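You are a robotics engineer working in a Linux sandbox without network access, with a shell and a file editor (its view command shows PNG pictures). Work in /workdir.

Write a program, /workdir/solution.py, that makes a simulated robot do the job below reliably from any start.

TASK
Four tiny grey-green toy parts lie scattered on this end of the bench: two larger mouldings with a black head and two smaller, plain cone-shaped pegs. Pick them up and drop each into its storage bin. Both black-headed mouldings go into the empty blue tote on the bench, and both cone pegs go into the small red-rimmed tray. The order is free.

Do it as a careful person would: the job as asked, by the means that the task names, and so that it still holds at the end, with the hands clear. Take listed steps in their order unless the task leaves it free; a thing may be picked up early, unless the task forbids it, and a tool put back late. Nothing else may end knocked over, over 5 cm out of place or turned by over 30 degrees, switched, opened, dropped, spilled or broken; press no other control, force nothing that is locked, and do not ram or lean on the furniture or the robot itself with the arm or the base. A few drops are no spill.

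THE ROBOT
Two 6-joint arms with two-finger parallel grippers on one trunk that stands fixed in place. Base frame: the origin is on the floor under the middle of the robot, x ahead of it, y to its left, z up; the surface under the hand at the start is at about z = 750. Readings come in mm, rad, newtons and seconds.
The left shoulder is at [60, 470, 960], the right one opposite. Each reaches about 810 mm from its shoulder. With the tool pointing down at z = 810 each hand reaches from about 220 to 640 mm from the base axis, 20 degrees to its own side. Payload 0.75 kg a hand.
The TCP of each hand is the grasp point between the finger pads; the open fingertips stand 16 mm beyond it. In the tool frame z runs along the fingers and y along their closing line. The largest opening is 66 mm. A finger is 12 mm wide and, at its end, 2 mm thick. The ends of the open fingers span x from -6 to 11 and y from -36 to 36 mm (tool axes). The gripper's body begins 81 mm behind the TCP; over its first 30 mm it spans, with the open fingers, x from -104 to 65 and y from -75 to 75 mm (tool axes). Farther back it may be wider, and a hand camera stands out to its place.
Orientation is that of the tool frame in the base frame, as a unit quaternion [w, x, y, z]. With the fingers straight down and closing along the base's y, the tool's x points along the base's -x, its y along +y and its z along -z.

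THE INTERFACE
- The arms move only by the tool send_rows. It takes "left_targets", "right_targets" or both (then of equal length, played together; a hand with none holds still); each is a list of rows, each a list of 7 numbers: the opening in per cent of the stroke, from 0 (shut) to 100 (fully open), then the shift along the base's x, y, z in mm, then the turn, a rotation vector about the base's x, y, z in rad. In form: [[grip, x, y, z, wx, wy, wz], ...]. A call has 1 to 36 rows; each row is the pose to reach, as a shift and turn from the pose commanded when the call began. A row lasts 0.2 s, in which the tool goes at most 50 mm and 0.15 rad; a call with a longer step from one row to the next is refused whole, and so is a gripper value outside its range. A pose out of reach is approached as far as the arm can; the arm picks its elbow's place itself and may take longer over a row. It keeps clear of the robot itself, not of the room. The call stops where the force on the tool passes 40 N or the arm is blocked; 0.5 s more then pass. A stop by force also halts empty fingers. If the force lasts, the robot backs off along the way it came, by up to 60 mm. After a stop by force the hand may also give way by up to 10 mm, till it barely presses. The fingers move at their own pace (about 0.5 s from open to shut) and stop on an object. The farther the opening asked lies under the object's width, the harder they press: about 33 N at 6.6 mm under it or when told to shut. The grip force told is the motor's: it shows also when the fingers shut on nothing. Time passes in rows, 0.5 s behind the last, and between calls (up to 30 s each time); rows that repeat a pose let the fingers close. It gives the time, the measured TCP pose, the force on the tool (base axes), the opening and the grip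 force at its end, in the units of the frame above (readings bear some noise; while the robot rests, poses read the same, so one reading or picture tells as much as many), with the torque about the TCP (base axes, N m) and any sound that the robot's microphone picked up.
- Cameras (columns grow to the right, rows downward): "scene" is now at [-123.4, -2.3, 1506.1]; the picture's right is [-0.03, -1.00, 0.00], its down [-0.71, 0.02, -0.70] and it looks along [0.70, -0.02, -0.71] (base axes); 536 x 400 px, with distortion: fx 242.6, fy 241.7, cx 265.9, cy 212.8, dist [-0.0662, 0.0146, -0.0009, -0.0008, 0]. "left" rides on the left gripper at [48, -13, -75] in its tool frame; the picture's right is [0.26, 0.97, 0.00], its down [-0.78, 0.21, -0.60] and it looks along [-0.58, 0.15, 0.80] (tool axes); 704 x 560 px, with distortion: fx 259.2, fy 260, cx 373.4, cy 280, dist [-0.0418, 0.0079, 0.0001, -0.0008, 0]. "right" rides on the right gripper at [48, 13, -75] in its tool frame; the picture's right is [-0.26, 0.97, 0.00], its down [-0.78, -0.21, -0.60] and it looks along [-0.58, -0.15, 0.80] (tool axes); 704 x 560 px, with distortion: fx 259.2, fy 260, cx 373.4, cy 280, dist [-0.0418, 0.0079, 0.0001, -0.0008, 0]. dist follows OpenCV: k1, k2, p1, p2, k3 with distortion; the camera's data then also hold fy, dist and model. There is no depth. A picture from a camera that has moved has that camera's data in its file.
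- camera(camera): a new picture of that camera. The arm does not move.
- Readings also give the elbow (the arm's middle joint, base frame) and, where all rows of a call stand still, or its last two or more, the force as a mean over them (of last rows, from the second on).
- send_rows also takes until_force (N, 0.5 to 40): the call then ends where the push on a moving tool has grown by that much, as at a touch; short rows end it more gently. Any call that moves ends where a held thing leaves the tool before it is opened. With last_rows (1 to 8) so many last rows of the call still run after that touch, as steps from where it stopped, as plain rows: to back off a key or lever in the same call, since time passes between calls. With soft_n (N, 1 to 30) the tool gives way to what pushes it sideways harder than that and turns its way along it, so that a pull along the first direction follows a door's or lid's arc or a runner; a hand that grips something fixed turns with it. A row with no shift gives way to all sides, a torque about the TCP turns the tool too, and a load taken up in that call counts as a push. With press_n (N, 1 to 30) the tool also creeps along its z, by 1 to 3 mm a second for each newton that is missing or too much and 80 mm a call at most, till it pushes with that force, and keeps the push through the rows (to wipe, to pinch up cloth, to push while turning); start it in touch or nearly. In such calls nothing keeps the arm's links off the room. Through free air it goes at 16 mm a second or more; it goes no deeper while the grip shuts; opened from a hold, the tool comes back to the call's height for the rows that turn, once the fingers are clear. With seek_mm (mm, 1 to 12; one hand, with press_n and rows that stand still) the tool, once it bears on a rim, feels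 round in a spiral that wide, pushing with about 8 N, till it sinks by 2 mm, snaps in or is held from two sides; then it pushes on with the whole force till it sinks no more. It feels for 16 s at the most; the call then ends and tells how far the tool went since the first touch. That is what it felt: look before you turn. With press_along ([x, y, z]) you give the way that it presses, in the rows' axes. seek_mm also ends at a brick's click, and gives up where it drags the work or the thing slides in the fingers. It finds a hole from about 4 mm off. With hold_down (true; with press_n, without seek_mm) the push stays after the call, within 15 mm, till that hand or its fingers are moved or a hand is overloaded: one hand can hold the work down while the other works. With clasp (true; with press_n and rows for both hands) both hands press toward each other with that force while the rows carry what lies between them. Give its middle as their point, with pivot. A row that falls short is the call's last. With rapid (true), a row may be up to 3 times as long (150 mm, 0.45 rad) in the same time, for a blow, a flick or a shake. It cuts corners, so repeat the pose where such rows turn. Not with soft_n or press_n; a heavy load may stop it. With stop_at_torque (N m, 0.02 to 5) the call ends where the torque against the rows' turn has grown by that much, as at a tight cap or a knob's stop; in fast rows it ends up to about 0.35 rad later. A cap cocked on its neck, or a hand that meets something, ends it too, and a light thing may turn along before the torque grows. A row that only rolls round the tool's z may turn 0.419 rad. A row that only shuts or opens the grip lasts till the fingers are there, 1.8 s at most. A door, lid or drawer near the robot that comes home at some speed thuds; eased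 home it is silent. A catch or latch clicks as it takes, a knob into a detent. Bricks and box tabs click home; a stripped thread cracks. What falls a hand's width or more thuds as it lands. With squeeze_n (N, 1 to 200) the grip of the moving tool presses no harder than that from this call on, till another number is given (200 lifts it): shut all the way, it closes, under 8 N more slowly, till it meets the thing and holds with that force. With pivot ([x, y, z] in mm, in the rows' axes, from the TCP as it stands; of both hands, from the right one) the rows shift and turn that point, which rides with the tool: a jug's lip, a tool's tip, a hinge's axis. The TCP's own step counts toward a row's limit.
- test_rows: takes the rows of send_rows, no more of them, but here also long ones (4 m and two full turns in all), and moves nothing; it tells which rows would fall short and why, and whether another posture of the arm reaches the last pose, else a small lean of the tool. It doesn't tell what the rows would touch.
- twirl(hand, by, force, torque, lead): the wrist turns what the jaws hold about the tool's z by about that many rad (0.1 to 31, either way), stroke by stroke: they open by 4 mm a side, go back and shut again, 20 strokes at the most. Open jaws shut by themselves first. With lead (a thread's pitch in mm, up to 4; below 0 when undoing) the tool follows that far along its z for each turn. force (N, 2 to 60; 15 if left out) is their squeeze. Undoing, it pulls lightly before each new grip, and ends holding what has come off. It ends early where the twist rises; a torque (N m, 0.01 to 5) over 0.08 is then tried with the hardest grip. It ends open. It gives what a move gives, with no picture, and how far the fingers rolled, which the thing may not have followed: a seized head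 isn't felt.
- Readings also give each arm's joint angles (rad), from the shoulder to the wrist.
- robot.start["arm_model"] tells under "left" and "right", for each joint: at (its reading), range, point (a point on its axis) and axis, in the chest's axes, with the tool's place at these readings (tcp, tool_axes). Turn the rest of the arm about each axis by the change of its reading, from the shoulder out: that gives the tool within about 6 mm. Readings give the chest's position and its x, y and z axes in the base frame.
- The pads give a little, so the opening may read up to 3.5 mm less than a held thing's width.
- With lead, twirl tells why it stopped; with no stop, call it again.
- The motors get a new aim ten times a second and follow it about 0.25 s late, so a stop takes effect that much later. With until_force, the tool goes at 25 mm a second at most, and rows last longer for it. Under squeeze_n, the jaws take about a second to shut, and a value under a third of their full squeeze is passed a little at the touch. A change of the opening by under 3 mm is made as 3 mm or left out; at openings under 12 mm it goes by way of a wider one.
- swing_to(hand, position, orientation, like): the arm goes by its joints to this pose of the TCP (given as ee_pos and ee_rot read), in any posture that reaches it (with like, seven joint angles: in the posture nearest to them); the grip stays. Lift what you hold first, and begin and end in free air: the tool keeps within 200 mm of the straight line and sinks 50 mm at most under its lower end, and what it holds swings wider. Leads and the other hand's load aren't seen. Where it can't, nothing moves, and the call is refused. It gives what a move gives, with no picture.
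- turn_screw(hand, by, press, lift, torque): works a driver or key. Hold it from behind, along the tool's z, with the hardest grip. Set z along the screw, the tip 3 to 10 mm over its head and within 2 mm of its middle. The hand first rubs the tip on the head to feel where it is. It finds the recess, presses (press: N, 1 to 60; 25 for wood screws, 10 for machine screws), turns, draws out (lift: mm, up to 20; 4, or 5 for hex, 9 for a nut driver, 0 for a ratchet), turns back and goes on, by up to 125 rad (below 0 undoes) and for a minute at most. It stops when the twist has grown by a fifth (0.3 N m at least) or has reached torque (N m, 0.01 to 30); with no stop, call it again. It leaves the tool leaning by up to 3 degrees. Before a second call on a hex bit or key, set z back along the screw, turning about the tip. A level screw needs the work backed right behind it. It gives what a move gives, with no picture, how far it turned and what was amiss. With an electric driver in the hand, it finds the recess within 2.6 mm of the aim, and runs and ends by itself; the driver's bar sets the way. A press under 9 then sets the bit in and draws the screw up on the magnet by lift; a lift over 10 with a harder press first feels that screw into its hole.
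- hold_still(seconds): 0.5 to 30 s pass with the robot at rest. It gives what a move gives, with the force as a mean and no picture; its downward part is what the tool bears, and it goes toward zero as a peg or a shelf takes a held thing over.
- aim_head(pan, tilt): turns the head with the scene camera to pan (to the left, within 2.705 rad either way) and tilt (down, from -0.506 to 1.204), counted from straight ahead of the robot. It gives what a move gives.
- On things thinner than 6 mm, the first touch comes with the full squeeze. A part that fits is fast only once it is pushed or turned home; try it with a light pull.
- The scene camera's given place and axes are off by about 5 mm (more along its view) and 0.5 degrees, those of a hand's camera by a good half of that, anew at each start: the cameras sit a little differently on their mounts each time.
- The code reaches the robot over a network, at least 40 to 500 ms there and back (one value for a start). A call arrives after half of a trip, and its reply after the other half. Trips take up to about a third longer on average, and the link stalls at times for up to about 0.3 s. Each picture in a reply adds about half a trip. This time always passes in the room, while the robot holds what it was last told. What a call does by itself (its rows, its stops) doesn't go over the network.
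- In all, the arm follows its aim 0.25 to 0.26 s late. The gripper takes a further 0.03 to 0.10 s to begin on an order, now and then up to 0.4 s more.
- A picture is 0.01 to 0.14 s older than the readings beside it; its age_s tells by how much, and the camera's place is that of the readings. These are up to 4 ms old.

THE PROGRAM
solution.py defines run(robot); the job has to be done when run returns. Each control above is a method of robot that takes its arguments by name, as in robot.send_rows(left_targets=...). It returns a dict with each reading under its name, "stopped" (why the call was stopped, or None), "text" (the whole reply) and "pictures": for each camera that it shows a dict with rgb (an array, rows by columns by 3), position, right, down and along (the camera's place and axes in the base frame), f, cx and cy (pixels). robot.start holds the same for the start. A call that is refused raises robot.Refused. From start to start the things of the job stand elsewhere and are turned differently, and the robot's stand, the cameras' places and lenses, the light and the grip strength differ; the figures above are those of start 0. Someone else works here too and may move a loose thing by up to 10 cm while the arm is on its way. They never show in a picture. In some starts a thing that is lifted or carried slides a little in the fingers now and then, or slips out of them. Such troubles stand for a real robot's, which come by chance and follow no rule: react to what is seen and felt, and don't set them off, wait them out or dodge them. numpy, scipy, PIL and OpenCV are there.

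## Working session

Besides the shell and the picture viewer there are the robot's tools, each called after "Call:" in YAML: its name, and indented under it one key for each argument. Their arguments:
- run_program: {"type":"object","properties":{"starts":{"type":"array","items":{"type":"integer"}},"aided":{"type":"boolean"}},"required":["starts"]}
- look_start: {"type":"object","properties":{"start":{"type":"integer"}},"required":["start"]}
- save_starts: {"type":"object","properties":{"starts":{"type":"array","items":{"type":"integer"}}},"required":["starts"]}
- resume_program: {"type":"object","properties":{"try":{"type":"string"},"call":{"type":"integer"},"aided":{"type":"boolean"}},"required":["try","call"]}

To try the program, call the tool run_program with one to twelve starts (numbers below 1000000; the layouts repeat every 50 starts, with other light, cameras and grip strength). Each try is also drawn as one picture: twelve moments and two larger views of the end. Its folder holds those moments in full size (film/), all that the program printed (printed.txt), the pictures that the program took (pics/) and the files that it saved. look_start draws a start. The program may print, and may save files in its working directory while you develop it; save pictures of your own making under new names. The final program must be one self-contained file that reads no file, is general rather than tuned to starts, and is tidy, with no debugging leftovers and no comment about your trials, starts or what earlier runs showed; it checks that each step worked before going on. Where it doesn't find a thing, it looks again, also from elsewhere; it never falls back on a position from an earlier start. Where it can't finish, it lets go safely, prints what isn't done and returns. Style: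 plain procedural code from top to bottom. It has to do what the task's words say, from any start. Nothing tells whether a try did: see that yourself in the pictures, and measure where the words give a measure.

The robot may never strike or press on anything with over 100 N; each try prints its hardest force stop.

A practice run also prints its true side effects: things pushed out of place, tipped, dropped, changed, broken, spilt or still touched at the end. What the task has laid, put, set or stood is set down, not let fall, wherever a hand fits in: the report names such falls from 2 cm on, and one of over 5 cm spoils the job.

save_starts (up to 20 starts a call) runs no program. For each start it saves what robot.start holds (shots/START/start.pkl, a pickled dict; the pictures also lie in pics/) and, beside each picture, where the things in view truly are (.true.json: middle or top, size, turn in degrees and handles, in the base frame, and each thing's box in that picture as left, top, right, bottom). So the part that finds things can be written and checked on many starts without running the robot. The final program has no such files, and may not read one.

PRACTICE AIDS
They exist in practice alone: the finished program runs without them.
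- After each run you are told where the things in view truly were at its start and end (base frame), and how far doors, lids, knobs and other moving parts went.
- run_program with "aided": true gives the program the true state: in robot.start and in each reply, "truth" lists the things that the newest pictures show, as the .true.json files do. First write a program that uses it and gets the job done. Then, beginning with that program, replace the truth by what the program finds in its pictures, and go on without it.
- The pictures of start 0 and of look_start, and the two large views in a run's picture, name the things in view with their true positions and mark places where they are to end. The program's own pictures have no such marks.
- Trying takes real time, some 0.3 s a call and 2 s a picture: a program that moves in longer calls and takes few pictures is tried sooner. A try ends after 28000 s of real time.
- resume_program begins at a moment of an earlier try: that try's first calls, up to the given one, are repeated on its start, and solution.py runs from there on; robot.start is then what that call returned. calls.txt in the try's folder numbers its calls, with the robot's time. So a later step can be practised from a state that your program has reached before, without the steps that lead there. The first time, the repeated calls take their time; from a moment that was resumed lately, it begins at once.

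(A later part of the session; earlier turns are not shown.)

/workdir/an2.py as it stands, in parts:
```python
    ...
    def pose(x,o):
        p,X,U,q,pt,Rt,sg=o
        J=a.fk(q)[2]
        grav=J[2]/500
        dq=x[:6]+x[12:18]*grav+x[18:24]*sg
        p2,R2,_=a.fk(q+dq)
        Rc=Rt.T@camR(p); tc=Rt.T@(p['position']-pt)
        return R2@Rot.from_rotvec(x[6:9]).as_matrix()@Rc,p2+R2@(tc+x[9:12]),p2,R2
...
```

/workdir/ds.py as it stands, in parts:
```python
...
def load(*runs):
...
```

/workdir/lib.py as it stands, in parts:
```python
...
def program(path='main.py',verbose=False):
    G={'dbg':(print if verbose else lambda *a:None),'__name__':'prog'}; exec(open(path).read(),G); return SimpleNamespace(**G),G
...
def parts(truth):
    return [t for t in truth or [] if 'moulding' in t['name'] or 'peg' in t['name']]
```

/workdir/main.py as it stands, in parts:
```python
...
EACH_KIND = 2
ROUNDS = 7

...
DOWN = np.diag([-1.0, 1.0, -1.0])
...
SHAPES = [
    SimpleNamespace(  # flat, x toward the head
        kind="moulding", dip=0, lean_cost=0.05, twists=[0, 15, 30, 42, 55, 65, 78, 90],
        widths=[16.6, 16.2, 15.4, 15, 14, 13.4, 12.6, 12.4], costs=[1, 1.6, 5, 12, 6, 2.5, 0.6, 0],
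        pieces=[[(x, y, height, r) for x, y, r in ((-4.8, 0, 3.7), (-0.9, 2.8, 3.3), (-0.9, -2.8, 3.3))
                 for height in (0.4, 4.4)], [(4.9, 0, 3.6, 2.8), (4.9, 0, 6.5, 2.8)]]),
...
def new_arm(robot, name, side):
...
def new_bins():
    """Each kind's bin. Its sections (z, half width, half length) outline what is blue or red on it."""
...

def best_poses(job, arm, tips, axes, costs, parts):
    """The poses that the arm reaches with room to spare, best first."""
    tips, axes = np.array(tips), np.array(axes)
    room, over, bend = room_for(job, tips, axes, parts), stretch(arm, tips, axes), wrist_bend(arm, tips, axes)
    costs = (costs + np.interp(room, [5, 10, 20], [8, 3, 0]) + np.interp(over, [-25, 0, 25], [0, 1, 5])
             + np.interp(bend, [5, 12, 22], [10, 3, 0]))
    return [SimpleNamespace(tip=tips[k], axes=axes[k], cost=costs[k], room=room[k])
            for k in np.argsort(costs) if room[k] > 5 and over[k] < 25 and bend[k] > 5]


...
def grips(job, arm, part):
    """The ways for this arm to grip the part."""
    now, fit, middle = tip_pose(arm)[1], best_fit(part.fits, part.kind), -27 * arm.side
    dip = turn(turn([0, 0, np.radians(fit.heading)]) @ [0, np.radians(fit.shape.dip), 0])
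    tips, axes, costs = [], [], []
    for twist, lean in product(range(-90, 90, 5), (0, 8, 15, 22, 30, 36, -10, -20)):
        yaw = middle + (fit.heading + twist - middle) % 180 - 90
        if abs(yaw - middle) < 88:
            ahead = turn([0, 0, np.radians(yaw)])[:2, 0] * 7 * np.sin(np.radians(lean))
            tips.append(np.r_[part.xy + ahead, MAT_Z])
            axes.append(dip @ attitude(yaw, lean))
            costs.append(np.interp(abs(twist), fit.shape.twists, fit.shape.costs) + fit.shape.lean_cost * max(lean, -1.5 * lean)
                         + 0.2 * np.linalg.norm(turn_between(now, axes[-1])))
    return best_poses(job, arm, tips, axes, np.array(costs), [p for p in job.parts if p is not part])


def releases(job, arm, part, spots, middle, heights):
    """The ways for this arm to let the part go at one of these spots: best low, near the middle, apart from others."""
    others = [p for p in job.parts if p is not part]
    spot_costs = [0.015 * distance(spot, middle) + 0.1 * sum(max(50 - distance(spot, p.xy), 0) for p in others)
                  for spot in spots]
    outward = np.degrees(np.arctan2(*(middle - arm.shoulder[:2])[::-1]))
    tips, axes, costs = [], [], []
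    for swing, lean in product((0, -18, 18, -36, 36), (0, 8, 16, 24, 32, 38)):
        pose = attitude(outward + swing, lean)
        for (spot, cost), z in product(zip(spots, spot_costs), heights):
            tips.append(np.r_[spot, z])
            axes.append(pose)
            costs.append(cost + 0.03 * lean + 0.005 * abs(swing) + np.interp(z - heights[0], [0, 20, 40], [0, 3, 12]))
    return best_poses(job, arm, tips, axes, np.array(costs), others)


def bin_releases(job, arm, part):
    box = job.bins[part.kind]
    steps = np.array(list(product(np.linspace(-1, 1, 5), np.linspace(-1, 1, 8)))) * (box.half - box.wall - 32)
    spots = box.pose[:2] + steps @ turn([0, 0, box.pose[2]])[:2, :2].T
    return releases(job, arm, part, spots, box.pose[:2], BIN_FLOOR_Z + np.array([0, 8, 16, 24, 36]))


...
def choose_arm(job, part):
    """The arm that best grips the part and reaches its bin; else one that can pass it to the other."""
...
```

```bash
cd /workdir && python3 cl4.py runs/018_* | cut -c1-220; grep FAIL runs/018*/trace.txt
```

```text
17 59 [2 3] c tilt 82 tw 0>1 f 3.5 dz 4 -2.0 0.1 | 103/13.2 104/13.2 107/13.2 105/13.2 106/13.2 open d=21 z755
17 98 [2 5] c tilt 82 tw 2>2 f 3.2 dz 0 -0.2 1.0 | 82/13.0 83/13.0 85/13.0 87/13.0 86/13.0 open d=15 z755
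17 143 [2 3] c tilt 82 tw 5>-13 f 0.1 dz 5 -2.5 -0.8 | 180/11.4 open d=5 z760
17 173 [2 3] c tilt 180 tw 3>1 f 4.5 dz 1 -1.4 -2.2 | 178/5.0 177/5.0 176/5.0 173/5.0 171/5.0 open d=6 z759
17 213 [2 5] c tilt 82 tw 1>2 f 4.7 dz 0 1.5 0.3 | 84/13.0 83/13.0 90/13.0 89/13.0 open d=10 z755
17 251 [2 3] c tilt 82 tw 4>3 f 3.4 dz 0 -0.4 0.8 | 82/13.2 81/13.2 86/13.2 85/13.2 open d=19 z755
17 293 [2 5] c tilt 82 tw 2>1 f 4.1 dz 0 -2.0 0.2 | 84/13.0 83/13.0 84/13.0 91/13.0 88/13.0 89/13.0 open d=4 z755
17 334 [2 3] c tilt 82 tw 2>2 f 3.5 dz 1 -1.1 -1.3 | 96/13.2 94/13.2 95/13.2 93/13.2 94/13.2 93/13.2 open d=11 z755
17 376 [2 5] c tilt 82 tw 0>2 f 2.2 dz 0 -0.3 -1.1 | 83/13.2 82/13.2 81/13.2 91/13.2 88/13.2 89/13.2 open d=9 z755
17 419 [2 3] c tilt 82 tw 2>2 f 4.0 dz 0 -0.1 0.6 | 82/13.2 83/13.2 86/13.2 85/13.2 open d=13 z755
17 461 [2 5] c tilt 82 tw 3>0 f 4.2 dz 0 0.0 -0.1 | 83/13.0 82/13.0 81/13.0 90/13.0 88/13.0 open d=10 z755
17 504 [2 3] c tilt 82 tw 4>6 f 4.2 dz 4 -2.4 1.0 | 112/13.0 113/13.0 112/13.0 115/13.0 114/13.0 115/13.0 open d=12 z755
17 540 [2 5] c tilt 82 tw 5>1 f 1.5 dz 0 0.8 -0.8 | 85/13.2 89/13.2 90/13.2 91/13.2 open d=35 z755
17 584 [2 3] c tilt 82 tw 0>2 f 4.0 dz 0 -2.6 -1.4 | 82/13.0 81/13.0 87/13.0 86/13.0 85/13.0 open d=8 z755
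17 623 [2 5] c tilt 82 tw 4>0 f 3.7 dz 1 -2.3 -0.4 | 85/13.0 84/13.0 92/13.0 90/13.0 open d=10 z755
17 665 [2 3] c tilt 82 tw 1>2 f 0.0 dz 5 0.1 0.8 | 180/11.0 180/10.8 open d=6 z760
17 691 [2 3] c tilt 180 tw 1>1 f 4.6 dz 0 -1.6 0.8 | 179/4.8 178/4.8 179/4.8 open d=2 z760
17 725 [2 5] c tilt 180 tw 2>1 f 11.2 dz 1 -1.4 1.3 | 179/4.4 178/4.4 177/4.4 178/4.4 179/4.4 178/4.4 open d=5 z760
17 762 [2 3] c tilt 180 tw 7>1 f 3.9 dz 0 -0.8 -0.2 | 180/5.0 179/5.0 178/5.0 179/5.0 open d=4 z760
17 798 [2 5] c tilt 180 tw 1>2 f 3.1 dz 0 1.3 0.3 | 179/5.0 177/5.0 180/5.0 179/5.0 180/5.0 179/5.0 open d=3 z760
17 831 [2 3] c tilt 180 tw 1>1 f 1.5 dz 0 -1.1 -0.1 | 180/22.4 177/4.2 177/5.0 174/5.0 177/5.0 176/5.0 open d=6 z759
17 877 [2 5] c tilt 82 tw -0>5 f 0.1 dz -5 -1.5 -1.3 | 90/11.2 open d=7 z750
17 951 [2 3] c tilt 82 tw 1>1 f 4.0 dz 0 -1.2 2.2 | 82/13.0 81/13.0 88/13.0 86/13.0 open d=32 z755
17 994 [2 5] c tilt 82 tw -0>2 f 3.4 dz 0 -1.0 -0.0 | 82/13.0 86/13.0 87/13.0 open d=5 z755
17 1035 [2 3] c tilt 82 tw 3>1 f 3.7 dz 0 1.1 -0.1 | 82/13.2 85/13.2 86/13.2 85/13.2 open d=8 z755
17 1073 [2 5] c tilt 82 tw 2>2 f 3.6 dz 0 -0.4 0.9 | 82/13.0 89/13.0 87/13.0 open d=5 z755
17 1115 [2 3] c tilt 82 tw 1>-67 f 0.1 dz 0 -0.3 -0.9 | 82/10.4 open d=38 z755
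17 1154 [2 3] c tilt 82 tw 4>4 f 4.0 dz 1 -0.0 -0.2 | 83/13.2 81/13.2 87/13.2 86/13.2 open d=20 z755
17 1195 [2 5] c tilt 82 tw 2>2 f 3.9 dz 0 0.2 0.9 | 82/13.0 81/13.0 89/13.0 87/13.0 0/11.8 open d=1 z760
17 1260 [2 5] c tilt 0 tw 2>2 f 1.9 dz 2 0.3 0.1 | 7/4.0 6/4.0 8/4.0 7/4.0 open d=8 z755
17 1303 [2 3] c tilt 82 tw 3>2 f 1.7 dz 0 0.3 -0.5 | 82/13.2 81/13.2 87/13.2 86/13.2 85/13.2 open d=14 z755
17 1346 [2 5] c tilt 82 tw 4>3 f 2.2 dz 0 -1.0 0.1 | 83/13.2 82/13.2 89/13.2 87/13.2 open d=7 z755
17 1386 [2 3] c tilt 82 tw 1>1 f 4.4 dz 0 -1.6 -0.5 | 82/13.0 81/13.0 84/13.0 86/13.0 85/13.0 open d=20 z755
17 1430 [2 5] c tilt 82 tw 0>0 f 2.9 dz 0 0.0 -0.7 | 81/13.2 80/13.2 87/13.2 open d=28 z755
17 1472 [2 3] c tilt 82 tw 1>1 f 3.5 dz 1 -0.9 -0.9 | 89/13.0 89/13.2 88/13.2 92/13.2 93/13.2 92/13.2 93/13.2 open d=13 z755
t4 57 [2 3] c tilt 82 tw 0>0 f 2.9 dz 1 -1.2 -0.1 | 86/13.3 87/13.3 90/13.3 88/13.3 89/13.3 open d=6 z755
t4 100 [2 5] c tilt 82 tw -1>1 f 1.1 dz 0 -1.0 0.4 | 82/13.3 83/13.3 85/13.3 87/13.3 86/13.3 open d=7 z755
t4 145 [2 3] c tilt 82 tw 2>10 f 0.1 dz 5 0.8 -0.1 | 180/10.9 open d=5 z760
t4 172 [2 3] c tilt 180 tw 3>1 f 4.3 dz 1 -2.9 1.3 | 176/5.1 174/5.1 177/5.1 176/5.1 open d=3 z760
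t4 208 [2 5] c tilt 180 tw 3>2 f 3.9 dz 0 0.3 0.3 | 178/5.1 170/5.1 171/5.1 172/5.1 171/5.1 open d=5 z757
t4 248 [2 3] c tilt 82 tw -2>-22 f 0.1 dz 0 -1.4 -0.5 | 82/12.1 open d=26 z755
t4 283 [2 3] c tilt 82 tw -2>-1 f 1.7 dz 0 -1.0 0.2 | 82/13.3 80/13.3 87/13.3 86/13.3 open d=14 z755
t4 328 [2 5] c tilt 82 tw 2>0 f 3.7 dz 0 1.0 -0.0 | 82/12.9 81/12.9 88/12.9 89/12.9 88/12.9 87/12.9 open d=11 z755
t4 373 [2 3] c tilt 82 tw 2>1 f 3.9 dz 0 -0.5 -1.4 | 81/12.9 80/12.9 87/12.9 85/12.9 open d=13 z755
t4 419 [2 5] c tilt 82 tw 1>1 f 3.9 dz 1 -0.7 -0.5 | 84/12.9 91/12.9 90/12.9 89/12.9 open d=8 z755
t4 462 [2 3] c tilt 82 tw 2>1 f 4.1 dz 0 0.9 -0.1 | 84/12.9 86/12.9 88/12.9 87/12.9 open d=14 z755
t4 507 [2 5] c tilt 82 tw 2>1 f 3.4 dz 0 -0.5 -1.8 | 82/12.9 81/12.9 82/11.7 open d=22 z755
t4 548 [2 3] c tilt 82 tw -1>-1 f 4.4 dz 0 0.2 0.4 | 83/12.9 82/12.9 85/12.9 87/12.9 open d=16 z755
t4 592 [2 5] c tilt 82 tw -1>1 f 3.8 dz 0 0.0 0.2 | 82/12.9 81/12.9 87/12.9 88/12.9 87/12.9 open d=11 z755
t4 636 [2 3] c tilt 82 tw -0>1 f 3.5 dz 1 -0.6 -0.8 | 84/12.9 83/12.9 87/12.9 88/12.9 87/12.9 open d=13 z755
t4 684 [2 5] c tilt 82 tw 1>1 f 4.1 dz 0 0.6 0.2 | 82/12.9 81/12.9 82/11.7 open d=14 z755
t4 727 [2 3] c tilt 82 tw 0>0 f 3.9 dz 0 -1.0 -0.6 | 82/12.9 80/12.9 88/12.9 86/12.9 open d=11 z755
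t4 770 [2 5] c tilt 82 tw 3>3 f 4.6 dz 1 -0.5 0.1 | 85/13.3 84/13.3 82/12.1 open d=9 z755
t4 807 [2 3] c tilt 82 tw 1>1 f 3.0 dz 1 -0.6 -1.2 | 84/12.9 82/12.9 90/12.9 87/12.9 88/12.9 open d=8 z755
t4 851 [2 5] c tilt 82 tw 1>0 f 0.1 dz 0 0.6 0.6 | 81/12.1 82/12.1 open d=8 z755
t4 884 [2 5] c tilt 82 tw 1>1 f 3.2 dz 0 0.8 0.5 | 81/12.5 82/11.3 open d=39 z755
t4 922 [2 3] c tilt 82 tw 2>1 f 4.1 dz 0 -1.2 -0.2 | 82/12.9 81/12.9 85/12.9 open d=9 z755
t4 967 [2 5] c tilt 82 tw -0>-0 f 3.4 dz 0 -1.8 -1.6 | 82/12.9 80/12.9 87/12.9 89/12.9 88/12.9 87/12.9 open d=8 z755
t4 1010 [2 3] c tilt 82 tw -1>1 f 4.0 dz 0 1.0 0.7 | 82/12.9 80/12.9 89/12.9 86/12.9 open d=17 z755
t4 1053 [2 5] c tilt 82 tw -1>-1 f 3.5 dz 0 -0.5 -0.3 | 82/13.3 85/13.3 87/13.3 open d=11 z755
t4 1098 [2 3] c tilt 82 tw 1>1 f 4.2 dz 0 0.6 2.2 | 82/12.9 81/12.9 80/12.9 86/12.9 85/12.9 open d=9 z755
t4 1140 [2 5] c tilt 82 tw 1>0 f 4.3 dz 0 -0.4 -0.5 | 82/12.9 81/12.9 89/12.9 88/12.9 87/12.9 open d=6 z755
t4 1185 [2 3] c tilt 82 tw 2>-1 f 4.1 dz 1 1.0 0.4 | 89/13.3 88/13.3 91/13.3 92/13.3 open d=11 z755
t4 1227 [2 5] c tilt 82 tw 0>0 f 1.1 dz 0 -1.9 -1.0 | 82/13.3 81/13.3 91/13.3 90/13.3 open d=5 z755
t4 1267 [2 3] c tilt 82 tw -1>0 f 0.3 dz 0 -0.2 0.6 | 82/12.1 78/11.7 open d=3 z756
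t4 1303 [2 3] c tilt 78 tw 12>13 f 3.8 dz 0 -1.1 0.2 | 78/13.3 77/13.3 80/13.3 81/13.3 open d=9 z755
t4 1351 [2 5] c tilt 82 tw 1>0 f 4.0 dz 1 -1.0 -1.1 | 81/12.9 80/12.9 87/12.9 88/12.9 87/12.9 open d=11 z755
t4 1391 [2 3] c tilt 82 tw 2>2 f 4.1 dz 1 -1.4 -1.0 | 83/12.9 82/12.9 80/12.9 87/12.9 85/12.9 open d=10 z755
t4 1433 [2 5] c tilt 82 tw 2>1 f 3.5 dz 0 1.2 0.3 | 82/12.9 81/12.9 86/12.9 89/12.9 87/12.9 88/12.9 open d=18 z755
t4 1477 [2 3] c tilt 82 tw 1>1 f 4.2 dz 0 -1.1 -1.2 | 85/12.9 83/12.9 91/12.9 89/12.9 88/12.9 open d=12 z755
runs/018_start117/trace.txt:883 FAIL it is no longer where it was
runs/018_start117/trace.txt:1200 FAIL stopped in row 3 (left hand): the held thing left the tool; the commanded pose is now the measured one
runs/018_start117/trace.txt:1229 FAIL stopped in row 3 (left hand): the held thing left the tool; the commanded pose is now the measured one
runs/018_start4/trace.txt:510 FAIL stopped in row 4 (left hand): the held thing left the tool; the commanded pose is now the measured one
runs/018_start4/trace.txt:686 FAIL stopped in row 8 (left hand): the held thing left the tool; the commanded pose is now the measured one
runs/018_start4/trace.txt:773 FAIL stopped in row 5 (left hand): the held thing left the tool; the commanded pose is now the measured one
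runs/018_start4/trace.txt:886 FAIL stopped in row 1 (left hand): the held thing left the tool; the commanded pose is now the measured one
```

```bash
cd /workdir && grep -v "joints\|   step\|   bin" runs/018_start117/trace.txt | awk '$1>=850 && $1<=930' | cut -c1-160; cat closeup.py; cat full.py
```

```text
850    blob [328.8 238.8] d 184 m 0.84 25 p 0.99 0 s 0.86 115
850    blob [313.8 329.3] d 162 m 0.87 110 p 0.99 95 s 0.84 0
852    blob [328.4 238.9] d 154 m 0.80 120 p 0.99 0 s 0.82 115
852    blob [313.4 329.2] d 128 m 0.84 115 p 0.99 100 s 0.84 175
854    blob [328.4 239.6] d 140 m 0.79 130 p 0.99 5 s 0.80 115
854    blob [313.2 329.4] d 110 m 0.81 120 p 0.99 100 s 0.86 175
867    touch [ -1.9   0.9 753.9] 2.52
868    blob [328.  239.5] d 130 m 0.78 125 p 0.98 5 s 0.77 125
868    blob [312.7 329.2] d 97 m 0.78 125 p 0.98 100 s 0.84 175
868 between True -1.5 -1.3 z 753.9
876    touch [ -1.1   0.9 753.2] -0.77
876 narrowed 18.0
877 shut 11.2 want 13.2 -1.17
878 risen 11.2 764.9973047760516
883    blob [328.4 238.7] d 204 m 0.85 25 p 0.99 0 s 0.88 115
883 FAIL it is no longer where it was
887    blob [329.6 103. ] d 311 m 0.99 55 p 0.90 55 s 0.83 110
887    blob [385.2  10.5] d 374 m 0.98 345 p 0.86 115 s 0.81 100
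887    blob [329.8 238.8] d 266 m 0.90 5 p 0.99 0 s 0.91 95
898    blob [329.3 102.1] d 339 m 0.99 60 p 0.91 55 s 0.85 120
898    blob [384.8   9.6] d 401 m 0.99 345 p 0.88 125 s 0.84 95
898    blob [329.2 237.8] d 301 m 0.92 0 p 1.00 0 s 0.93 90
898    blob [330.4 238.2] d 239 m 0.89 345 p 0.99 0 s 0.91 95
912    blob [317.  103.8] d 323 m 0.96 65 p 0.86 65 s 0.78 15
912    blob [315.4 244.7] d 401 m 0.88 315 p 0.98 355 s 0.91 95
912    blob [375.6   8.2] d 311 m 0.98 355 p 0.91 355 s 0.79 60
912    blob [316.3 103.3] d 297 m 0.95 60 p 0.83 275 s 0.77 150
912    blob [375.7   7.6] d 253 m 0.96 355 p 0.88 5 s 0.78 70
912    blob [316.8 102.9] d 216 m 0.95 60 p 0.81 65 s 0.71 25
912    blob [375.   7.] d 221 m 0.99 355 p 0.86 350 s 0.74 155
912 PART peg [331.  237.7] 0 lead -0.10 
912 PART moulding [375.    6.7] 355 lead 0.10 
912 PART moulding [316.9 102.6] 60 lead 0.11 
914 TRIAL 20 2 3
918    blob [332.1 237.1] d 186 m 0.88 15 p 1.00 0 s 0.87 90
918    blob [333.2 101.3] d 254 m 0.99 55 p 0.91 110 s 0.87 90
919 grip [332.1 237.1 753. ] [-90.   0.  -3.] cost 0.0 room 23
921    blob [331.9 236.8] d 153 m 0.86 15 p 0.99 0 s 0.86 95
921    blob [332.7 101.6] d 229 m 0.99 60 p 0.92 110 s 0.86 85
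923    blob [180.3 225.2] d 193 m 0.46 270 p 0.37 235 s 0.31 10
923    blob [332.1 237.2] d 126 m 0.83 20 p 0.99 0 s 0.86 85
925    blob [190.8 229.6] d 173 m 0.28 245 p 0.26 90 s 0.22 0
925    blob [332.  237.3] d 109 m 0.80 25 p 0.99 0 s 0.85 90
import pickle,sys,cv2,numpy as np
def load(run):
    L=pickle.load(open(run+'/log.pkl','rb'))
    for n,k,r in L[1:]:
        for p in r['pictures'].values(): p['rgb']=cv2.imdecode(p['rgb'],1)
    return L
if __name__=='__main__':
    L=load(sys.argv[1]); T=[]
    for i in map(int,sys.argv[2:]):
        if L[i][0]!='camera': continue
        p=list(L[i][2]['pictures'].values())[0]
        im=cv2.resize(p['rgb'][160:290,300:450,::-1],None,fx=2.5,fy=2.5,interpolation=cv2.INTER_CUBIC); cv2.putText(im,str(i),(3,14),0,0.5,(0,255,255)); T.append(im)
    while len(T)%5: T.append(T[0]*0)
    cv2.imwrite('v.png',np.vstack([np.hstack(T[i:i+5]) for i in range(0,len(T),5)]))
import pickle,sys,cv2,numpy as np
L=pickle.load(open(sys.argv[1]+'/log.pkl','rb')); T=[]
for i in map(int,sys.argv[2:]):
    p=list(L[i][2]['pictures'].values())[0]
    im=cv2.resize(cv2.imdecode(p['rgb'],1)[...,::-1],(704,560)); im=np.uint8((im/255.)**0.8*255); cv2.putText(im,str(i),(3,24),0,0.8,(0,255,255),2); T.append(im[:440])
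while len(T)%3: T.append(T[0]*0)
cv2.imwrite('v.png',np.vstack([np.hstack(T[i:i+3]) for i in range(0,len(T),3)]))
```

```bash
cd /workdir && python3 - <<'E'
import pickle,numpy as np
L=pickle.load(open('runs/018_start117/log.pkl','rb'))
for i in list(range(866,890))+[912,len(L)-1]:
    n,k,r=L[i]
    if 'truth' not in r: continue
    print(i,n,np.round(r['left_ee_pos'],1),r['left_grip_width'],np.round(r['left_contact_force'],1),[(t['centre'],t['tilt'],t['yaw']) for t in r['truth'] if 'peg' in t['name']])
E
python3 full.py runs/018_start117 868 883 887; cat runs/018_start117/printed.txt | tail -20
```

```text
866 send_rows [311.2 327.2 771.2] 28.0 [-6.8  3.7  6.5] [([323.0, 230.0, 755.0], 82, -90.0), ([309.0, 321.0, 755.0], 82, 7.0)]
867 send_rows [311.1 327.2 771.3] 28.0 [-6.3  2.2  2.6] [([323.0, 230.0, 755.0], 82, -90.0), ([309.0, 321.0, 755.0], 82, 7.0)]
  File "solution.py", line 846, in pick_up
    arm.last_grip = lower_onto(job, arm, part)
                    ~~~~~~~~~~^^^^^^^^^^^^^^^^
  File "solution.py", line 801, in lower_onto
    touch_down(arm, part.xy + aim, grip.axes)
    ~~~~~~~~~~^^^^^^^^^^^^^^^^^^^^^^^^^^^^^^^
  File "solution.py", line 766, in touch_down
    move(arm, np.r_[xy, z - 2], axes)
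    ~~~~^^^^^^^^^^^^^^^^^^^^^^^^^^^^^
  File "solution.py", line 158, in move
    send(arm, [row * min(1, i / count) for i in range(1, count + 3)])
    ~~~~^^^^^^^^^^^^^^^^^^^^^^^^^^^^^^^^^^^^^^^^^^^^^^^^^^^^^^^^^^^^^
  File "solution.py", line 150, in send
    arm.reading = arm.robot.send_rows(**targets(arm, rows), squeeze_n=arm.squeeze)
                  ~~~~~~~~~~~~~~~~~~~^^^^^^^^^^^^^^^^^^^^^^^^^^^^^^^^^^^^^^^^^^^^^
  File "solution.py", line 982, in g
    if len(s.log) > 1500: raise RuntimeError('cap')
                          ^^^^^^^^^^^^^^^^^^^^^^^^^
RuntimeError: cap
Traceback (most recent call last):
  File "<stdin>", line 6, in <module>
KeyError: 'left_ee_pos'
```

View /workdir/v.png

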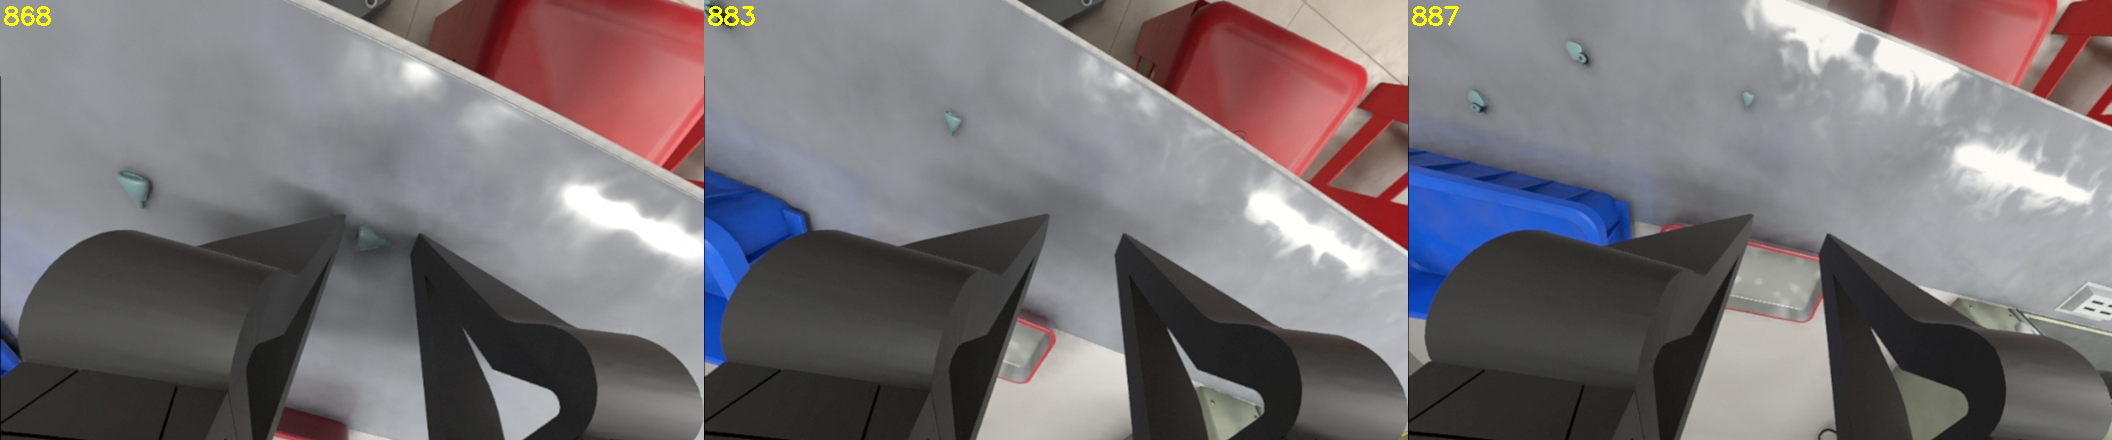

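```bash
cd /workdir && python3 - <<'E'
import pickle,numpy as np
L=pickle.load(open('runs/018_start117/log.pkl','rb'))
for i in list(range(866,890))+[898,912,len(L)-1]:
    n,k,r=L[i]
    if 'truth' not in r: continue
    print(i,n,np.round(r.get('left_ee_pos',[0]),1),r.get('left_grip_width'),np.round(r.get('left_contact_force',[0]),1),[(t['centre'],t['tilt'],t['yaw']) for t in r['truth'] if 'peg' in t['name']])
print([ (t['name'],t['centre'],t['size']) for t in L[0][2]['truth']])
E
ls runs/018_start117; head -c 1500 runs/018_start117/report.txt 2>/dev/null
```

```text
866 send_rows [311.2 327.2 771.2] 28.0 [-6.8  3.7  6.5] [([323.0, 230.0, 755.0], 82, -90.0), ([309.0, 321.0, 755.0], 82, 7.0)]
867 send_rows [311.1 327.2 771.3] 28.0 [-6.3  2.2  2.6] [([323.0, 230.0, 755.0], 82, -90.0), ([309.0, 321.0, 755.0], 82, 7.0)]
868 camera [0] None [0] [([323.0, 230.0, 755.0], 82, -90.0), ([309.0, 321.0, 755.0], 82, 7.0)]
869 send_rows [311.4 326.6 771.3] 18.0 [-5.8  1.1  1.2] [([323.0, 230.0, 755.0], 82, -90.0), ([309.0, 321.0, 755.0], 82, 7.0)]
870 send_rows [311.9 326.2 771.4] 18.0 [-3.2 -0.3  6.3] [([323.0, 230.0, 755.0], 82, -90.0), ([309.0, 321.0, 755.0], 82, 7.0)]
871 send_rows [312.7 326.8 771. ] 18.0 [-2.  1.  9.] [([323.0, 230.0, 755.0], 82, -90.0), ([309.0, 321.0, 755.0], 82, 7.0)]
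872 send_rows [312.7 326.8 770.8] 18.0 [-5.1  4.5 13.9] [([323.0, 230.0, 755.0], 82, -90.0), ([309.0, 321.0, 755.0], 82, 7.0)]
873 send_rows [312.7 326.8 770.8] 18.0 [-5.1  4.6 10.7] [([323.0, 230.0, 755.0], 82, -90.0), ([309.0, 321.0, 755.0], 82, 7.0)]
874 send_rows [312.2 327.1 770.9] 17.8 [-5.6  3.4  3.4] [([323.0, 230.0, 755.0], 82, -90.0), ([309.0, 321.0, 755.0], 82, 7.0)]
875 send_rows [311.5 327.1 770.6] 18.0 [-4.2  3.   1.5] [([323.0, 230.0, 755.0], 82, -90.0), ([309.0, 321.0, 755.0], 82, 7.0)]
876 send_rows [310.2 327.3 770.6] 18.0 [-3.2  2.7 -0.6] [([323.0, 230.0, 755.0], 82, -90.0), ([309.0, 322.0, 755.0], 82, 7.0)]
877 send_rows [310.  326.5 771. ] 11.2 [-1.9  0.6 -1.1] [([323.0, 230.0, 755.0], 82, -90.0), ([306.0, 322.0, 750.0], 90, 2.0)]
878 send_rows [307.3 328.5 782.4] 11.2 [  2.7  -2.5 -10.6] [([323.0, 230.0, 755.0], 82, -90.0), ([306.0, 322.0, 750.0], 90, 2.0)]
879 send_rows [307.3 328.5 782.9] 28.4 [  3.8  -3.5 -11.1] [([323.0, 230.0, 755.0], 82, -90.0), ([306.0, 322.0, 750.0], 90, 2.0)]
880 test_rows [0] None [0] [([323.0, 230.0, 755.0], 82, -90.0), ([306.0, 322.0, 750.0], 90, 2.0)]
881 send_rows [306.5 329.1 807.7] 28.4 [  0.    0.1 -12.7] [([323.0, 230.0, 755.0], 82, -90.0), ([306.0, 322.0, 750.0], 90, 2.0)]
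882 send_rows [313.3 327.  865.7] 28.4 [  0.6  -1.4 -10.3] [([323.0, 230.0, 755.0], 82, -90.0), ([306.0, 322.0, 750.0], 90, 2.0)]
883 camera [0] None [0] [([323.0, 230.0, 755.0], 82, -90.0)]
884 send_rows [313.7 326.9 866.2] 28.4 [ 2.3 -2.  -9.3] [([323.0, 230.0, 755.0], 82, -90.0)]
885 send_rows [357.3 275.3 953.8] 28.4 [-8.7  5.7 -2.5] [([323.0, 230.0, 755.0], 82, -90.0)]
886 send_rows [350.8 271.4 950.3] 28.4 [-6.3  5.4 -0.3] [([323.0, 230.0, 755.0], 82, -90.0)]
887 camera [0] None [0] [([323.0, 230.0, 755.0], 82, -90.0)]
888 send_rows [278.2 330.1 973. ] 66.0 [11.1 -7.5 -0.4] [([323.0, 230.0, 755.0], 82, -90.0)]
889 camera [0] None [0] [([323.0, 230.0, 755.0], 82, -90.0)]
898 camera [0] None [0] []
912 camera [0] None [0] []
1500 send_rows [328.  296.  775.1] 28.0 [-1.5 -0.1  6.7] [([325.0, 293.0, 755.0], 82, -155.0), ([255.0, 330.0, 750.0], 88, -12.0)]
calls.txt
film
film.png
log.pkl
pics
printed.txt
solution.py
trace.txtTraceback (most recent call last):
  File "<stdin>", line 7, in <module>
KeyError: 'size'
```

```bash
cd /workdir && cp main.py main_v12.py && python3 - <<'E'
s=open('main.py').read()
s=s.replace('''def best_poses(job, arm, tips, axes, costs, parts):
    """The poses that the arm reaches with room to spare, best first."""''','''def best_poses(job, arm, tips, axes, costs, parts, least_room):
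    """The poses that the arm reaches with enough room for the hand, best first."""''')
s=s.replace('''np.interp(room, [5, 10, 20], [8, 3, 0])''','''np.interp(room, [0, 5, 10, 20], [40, 8, 3, 0])''')
s=s.replace('''if room[k] > 5 and over[k] < 25''','''if room[k] > least_room and over[k] < 25''')
s=s.replace('''np.array(costs), [p for p in job.parts if p is not part])''','''np.array(costs), [p for p in job.parts if p is not part], 0)''')
s=s.replace('''np.array(costs), others)''','''np.array(costs), others, 5)''')
s=s.replace("ROUNDS = 7","ROUNDS = 9")
open('main.py','w').write(s)
E
cat t12.py; cat lib.py | head -60; ls shots/0; python3 -c "
import json;print(json.load(open('/workdir/shots/0/pics/000_scene.true.json')))" 2>&1 | cut -c1-1800
```

```text
# planning check on true layouts
from lib import *
import json,glob,time
M,G=program(); np.set_printoptions(precision=0,suppress=True)
from scipy.spatial.transform import Rotation
def eul(a): return Rotation.from_matrix(a@M.DOWN.T).as_euler('ZYX',degrees=True)[:2]
for st in (0,4,5,6,9,17,23):
    start=pickle.load(open('shots/%d/start.pkl'%st,'rb')); robot=SimpleNamespace(start=start)
    T=json.load(open(glob.glob('shots/%d/pics/*scene.true.json'%st)[0])); T=T if isinstance(T,list) else [v for v in T.values() if isinstance(v,list)][0]
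    job=SimpleNamespace(robot=robot,arms=[M.new_arm(robot,'left',1),M.new_arm(robot,'right',-1)],bins=M.new_bins(),parts=[])
    for b in job.bins.values():
        t=[t for t in T if b.name in t['name']][0]; b.pose=np.r_[np.array(t['centre'][:2])+(8,8),0]
    out=[]
    for kind,arm in (('peg',job.arms[0]),('moulding',job.arms[1])):
        for i in range(2):
            p=SimpleNamespace(kind=kind,xy=np.zeros(2)); job.parts.append(p); t0=time.time()
            e=M.bin_releases(job,arm,p)
            if not e: out.append('NONE'); continue
            e=e[0]; p.xy=e.tip[:2]
            out.append('%s%s r%.0f s%.0f'%(e.tip-np.r_[job.bins[kind].pose[:2],758],eul(e.axes),e.room,M.stretch(arm,e.tip,e.axes)))
    print(st,job.bins['moulding'].pose[:2],*out,'%.2f'%(time.time()-t0))
import pickle,cv2,numpy as np,ds
from types import SimpleNamespace
def program(path='main.py',verbose=False):
    G={'dbg':(print if verbose else lambda *a:None),'__name__':'prog'}; exec(open(path).read(),G); return SimpleNamespace(**G),G
def old_views(M,*runs):
    for run in runs:
        for w in pickle.load(open(run+'/views.pkl','rb')):
            v=SimpleNamespace(**vars(w)); v.rgb=cv2.imdecode(w.png,1)
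            logs=np.log(cv2.GaussianBlur(v.rgb.astype(np.float32),(0,0),0.6)+12)
            v.red,v.green,v.blue=logs[...,0],logs[...,1],logs[...,2]
            clear=np.ones(v.red.shape,np.uint8)
            for side in (-1, 1):
                pixels = M.project_tool(v, M.finger_points(v.width, side, M.FINGER[:, 0]))
                end = pixels[-4:].mean(0)
                outline = np.vstack([pixels, end + 4 * (pixels[:-4] - end)]).clip(-9000, 9000)
                cv2.fillConvexPoly(clear, cv2.convexHull(np.int32(outline)), 0)
            v.clear = cv2.erode(clear, np.ones((3, 3)), borderValue=0) > 0
            yield v
def where(t,truth):
    for b in truth:
        if 'tote' in b['name'] and abs(t['centre'][0]-b['centre'][0])<95 and abs(t['centre'][1]-b['centre'][1])<150: return 'tote'
        if 'tray' in b['name'] and abs(t['centre'][0]-b['centre'][0])<55 and abs(t['centre'][1]-b['centre'][1])<100: return 'tray'
    return 'mat'
def parts(truth):
    return [t for t in truth or [] if 'moulding' in t['name'] or 'peg' in t['name']]
pics
start.pkl
{'time_s': 0.0, 'things': [{'name': 'black-headed moulding', 'centre': [416.0, 101.0, 757.0], 'size': [18.0, 13.0, 7.0], 'yaw': -11.0, 'tilt': 0, 'foot_top_z': [753.0, 760.0]}, {'name': 'empty blue tote', 'centre': [526.0, -79.0, 786.0], 'size': [310.0, 200.0, 68.0], 'yaw': -90.0, 'tilt': 1, 'foot_top_z': [750.0, 822.0], 'box': [242, 203, 326, 247]}, {'name': 'black-headed moulding', 'centre': [385.0, -114.0, 757.0], 'size': [18.0, 13.0, 7.0], 'yaw': -48.0, 'tilt': 0, 'foot_top_z': [753.0, 760.0]}, {'name': 'cone peg', 'centre': [323.0, 180.0, 755.0], 'size': [11.0, 6.0, 13.0], 'yaw': -90.0, 'tilt': 82, 'foot_top_z': [751.0, 759.0]}, {'name': 'small red tray', 'centre': [501.0, 213.0, 763.0], 'size': [200.0, 110.0, 22.0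], 'yaw': -90.0, 'tilt': 2, 'foot_top_z': [750.0, 776.0], 'box': [181, 222, 235, 245]}, {'name': 'cone peg', 'centre': [308.0, 254.0, 755.0], 'size': [11.0, 6.0, 13.0], 'yaw': -20.0, 'tilt': 82, 'foot_top_z': [751.0, 759.0]}, {'name': 'red stop button of the right fume booth', 'centre': [458.0, 548.0, 985.0], 'handles': [[450.0, 548.0, 985.0]], 'moves': 'slides', 'axis': [1.0, 0.0, 0.0], 'now': -0.0, 'shut_open': [0.0, 4.0], 'box': [90, 198, 100, 206]}, {'name': 'green start button of the right fume booth', 'centre': [458.0, 554.0, 898.0], 'handles': [[450.0, 554.0, 898.0]], 'moves': 'slides', 'axis': [1.0, 0.0, 0.0], 'now': -0.0, 'shut_open': [0.0, 4.0], 'box': [101, 216, 110, 224]}, {'name': 'fan speed knob of the right fume booth', 'centre': [455.0, 548.0, 820.0], 'handles': [[452.0, 548.0, 820.0]], 'moves': 'turns', 'axis': [1.0, 0.0, 0.0], 'pivot': [468.0, 548.0, 820.0], 'now': 0.0, 'shut_open': [0.0, 120.0], 'box': [112, 231, 120, 238]}]}
```

```bash
cd /workdir && cat > t13.py <<'E'
# planning check on all true layouts
from lib import *
import json,glob,time
M,G=program(); np.set_printoptions(precision=0,suppress=True)
from scipy.spatial.transform import Rotation
def eul(a): return Rotation.from_matrix(a@M.DOWN.T).as_euler('ZYX',degrees=True)[:2]
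for st in range(40):
    start=pickle.load(open('shots/%d/start.pkl'%st,'rb')); robot=SimpleNamespace(start=start)
    T=json.load(open(glob.glob('shots/%d/pics/*scene.true.json'%st)[0]))['things']
    job=SimpleNamespace(robot=robot,arms=[M.new_arm(robot,'left',1),M.new_arm(robot,'right',-1)],bins=M.new_bins(),parts=[])
    for b in job.bins.values():
        t=[t for t in T if b.name in t['name']][0]; b.pose=np.r_[np.array(t['centre'][:2]),np.radians(t['yaw']+90)]
    for t in parts(T):
        kind='peg' if 'peg' in t['name'] else 'moulding'; sh=M.SHAPES[kind=='peg']
        job.parts.append(SimpleNamespace(kind=kind,xy=np.array(t['centre'][:2]),fits=[SimpleNamespace(shape=sh,score=1,heading=t['yaw']+(90 if kind=='peg' else 0))]))
    out=[]
    for p in job.parts:
        try: arm=M.choose_arm(job,p)
        except Exception as e: out.append('NONE'); continue
        g=M.grips(job,arm,p)[0]; e=M.bin_releases(job,arm,p)
        out.append('%s%s g%.0f/r%.0f/l%.0f e%s'%(p.kind[0],arm.name[0].upper(),g.cost,g.room,-eul(g.axes)[1],'%.0f/z%.0f'%(e[0].cost,e[0].tip[2]-756) if e else 'HANDOVER'))
    print(st,job.bins['moulding'].pose[:2],*out,sep=' | ')
E
python3 t13.py
```

```text
0 | [526. -79.] | mL g3/r14/l22 e18/z24 | mR g2/r21/l30 e3/z8 | pL g0/r24/l-0 e0/z0 | pL g0/r41/l-0 e0/z0
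1 | [526. -79.] | mR g2/r22/l8 e3/z8 | mR g1/r21/l-0 e3/z8 | pL g0/r24/l-0 e0/z0 | pL g0/r41/l-0 e0/z0
2 | [526. -79.] | mR g1/r22/l-0 e3/z8 | mR g0/r24/l-0 e3/z8 | pL g0/r24/l-0 e0/z0 | pL g0/r41/l-0 e0/z0
3 | [526. -79.] | mR g0/r28/l-0 e3/z8 | mR g0/r28/l-0 e3/z8 | pL g0/r24/l-0 e0/z0 | pL g0/r41/l-0 e0/z0
4 | [576. -79.] | mR g0/r28/l-0 e5/z0 | mR g1/r22/l22 e5/z0 | pL g0/r24/l-0 e0/z0 | pL g0/r41/l-0 e0/z0
5 | [476. -79.] | mR g1/r28/l-0 e1/z0 | mR g1/r20/l8 e1/z0 | pL g0/r24/l-0 e0/z0 | pL g0/r40/l-0 e0/z0
6 | [ 576. -129.] | mR g2/r18/l8 e3/z0 | mR g0/r28/l-0 e3/z0 | pL g0/r24/l-0 e1/z0 | pL g0/r41/l-0 e1/z0
7 | [ 576. -129.] | mR g2/r24/l22 e3/z0 | mR g0/r28/l-0 e3/z0 | pL g0/r24/l-0 e1/z0 | pL g0/r41/l-0 e1/z0
8 | [526. -79.] | mR g0/r31/l-0 e3/z8 | mR g1/r34/l8 e3/z8 | pL g0/r24/l-0 e0/z0 | pL g0/r41/l-0 e0/z0
9 | [476. -29.] | mR g1/r22/l22 e4/z0 | mR g1/r19/l-0 e4/z0 | pL g0/r24/l-0 e0/z0 | pL g0/r40/l-0 e0/z0
10 | [526. -79.] | mR g0/r21/l-0 e3/z8 | mR g0/r19/l-0 e3/z8 | pL g0/r24/l-0 e0/z0 | pL g0/r41/l-0 e0/z0
11 | [526. -79.] | mR g10/r17/l36 e3/z8 | mR g0/r39/l-0 e3/z8 | pL g0/r24/l-0 e0/z0 | pL g0/r41/l-0 e0/z0
12 | [526. -79.] | mR g2/r33/l30 e3/z8 | mR g1/r28/l-0 e3/z8 | pL g0/r24/l-0 e0/z0 | pL g0/r41/l-0 e0/z0
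13 | [576. -79.] | mR g3/r42/l36 e5/z0 | mR g2/r24/l22 e5/z0 | pL g0/r24/l-0 e0/z0 | pL g0/r41/l-0 e0/z0
14 | [526. -79.] | mR g1/r35/l22 e3/z8 | mR g0/r20/l-0 e3/z8 | pL g0/r24/l-0 e0/z0 | pL g0/r41/l-0 e0/z0
15 | [526. -79.] | mR g0/r28/l-0 e3/z8 | mR g2/r18/l8 e3/z8 | pL g0/r24/l-0 e0/z0 | pL g0/r41/l-0 e0/z0
16 | [576. -79.] | mR g2/r38/l36 e5/z0 | mR g0/r28/l-0 e5/z0 | pL g0/r24/l-0 e0/z0 | pL g0/r41/l-0 e0/z0
17 | [526. -29.] | mR g2/r43/l30 e5/z16 | mR g2/r28/l15 e5/z16 | pL g0/r24/l-0 e0/z0 | pL g0/r41/l-0 e0/z0
18 | [526. -79.] | mR g0/r45/l-0 e3/z8 | mR g1/r20/l22 e3/z8 | pL g0/r24/l-0 e0/z0 | pL g0/r41/l-0 e0/z0
19 | [476. -29.] | mL g1/r20/l8 e7/z16 | mR g2/r20/l15 e4/z0 | pL g0/r24/l-0 e0/z0 | pL g0/r40/l-0 e0/z0
20 | [476. -79.] | mR g2/r21/l22 e1/z0 | mR g1/r24/l-0 e1/z0 | pL g0/r24/l-0 e0/z0 | pL g0/r40/l-0 e0/z0
21 | [526. -79.] | mR g1/r35/l15 e3/z8 | mR g0/r35/l-0 e3/z8 | pL g0/r24/l-0 e0/z0 | pL g0/r41/l-0 e0/z0
22 | [476. -29.] | mL g2/r24/l15 e7/z16 | mR g1/r23/l15 e4/z0 | pL g0/r24/l-0 e0/z0 | pL g0/r40/l-0 e0/z0
23 | [576. -29.] | mR g3/r19/l22 e12/z24 | mR g0/r66/l-0 e12/z24 | pL g0/r24/l-0 e0/z0 | pL g0/r41/l-0 e0/z0
24 | [476. -29.] | mR g1/r20/l8 e4/z0 | mR g1/r22/l-0 e4/z0 | pL g0/r24/l-0 e0/z0 | pL g0/r40/l-0 e0/z0
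25 | [476. -79.] | mR g0/r28/l-0 e1/z0 | mR g0/r20/l-0 e1/z0 | pL g0/r24/l-0 e0/z0 | pL g0/r40/l-0 e0/z0
26 | [576. -79.] | mR g2/r25/l8 e5/z0 | mR g0/r28/l-0 e5/z0 | pL g0/r24/l-0 e0/z0 | pL g0/r41/l-0 e0/z0
27 | [526. -79.] | mR g2/r21/l22 e3/z8 | mR g0/r31/l-0 e3/z8 | pL g0/r24/l-0 e0/z0
28 | [ 576. -129.] | mR g2/r21/l15 e3/z0 | mR g0/r28/l-0 e3/z0 | pL g0/r24/l-0 e1/z0 | pL g0/r41/l-0 e1/z0
29 | [526. -79.] | mR g1/r22/l8 e3/z8 | mR g0/r41/l-0 e3/z8 | pL g0/r24/l-0 e0/z0 | pL g0/r41/l-0 e0/z0
30 | [526. -29.] | mR g0/r28/l-0 e5/z16 | mR g0/r23/l8 e5/z16 | pL g0/r24/l-0 e0/z0 | pL g0/r41/l-0 e0/z0
31 | [526. -79.] | mR g1/r35/l15 e3/z8 | mR g1/r21/l15 e3/z8 | pL g0/r24/l-0 e0/z0 | pL g0/r41/l-0 e0/z0
32 | [526. -79.] | mR g1/r41/l8 e3/z8 | mR g0/r54/l-0 e3/z8 | pL g0/r24/l-0 e0/z0 | pL g0/r41/l-0 e0/z0
33 | [526. -79.] | mR g0/r28/l-0 e3/z8 | mR g0/r23/l8 e3/z8 | pL g0/r24/l-0 e0/z0 | pL g0/r41/l-0 e0/z0
34 | [526. -79.] | mR g4/r21/l36 e3/z8 | mR g1/r22/l8 e3/z8 | pL g0/r24/l-0 e0/z0 | pL g0/r41/l-0 e0/z0
35 | [476. -79.] | mR g1/r31/l15 e1/z0 | mR g0/r28/l-0 e1/z0 | pL g0/r24/l-0 e0/z0 | pL g0/r40/l-0 e0/z0
36 | [476. -79.] | mR g2/r23/l8 e1/z0 | mR g1/r23/l-0 e1/z0 | pL g0/r24/l-0 e0/z0 | pL g0/r40/l-0 e0/z0
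37 | [ 576. -129.] | mR g2/r22/l15 e3/z0 | mR g0/r28/l-0 e3/z0 | pL g0/r24/l-0 e1/z0 | pL g0/r41/l-0 e1/z0
38 | [576. -79.] | mR g2/r27/l36 e5/z0 | mR g3/r22/l22 e5/z0 | pL g0/r24/l-0 e0/z0 | pL g0/r41/l-0 e0/z0
39 | [476. -79.] | mR g3/r19/l22 e1/z0 | mR g2/r22/l8 e1/z0 | pL g0/r24/l-0 e0/z0 | pL g0/r40/l-0 e0/z0
```

```bash
cd /workdir && cat main.py rec.py > solution.py
```

```text
(no output)
```

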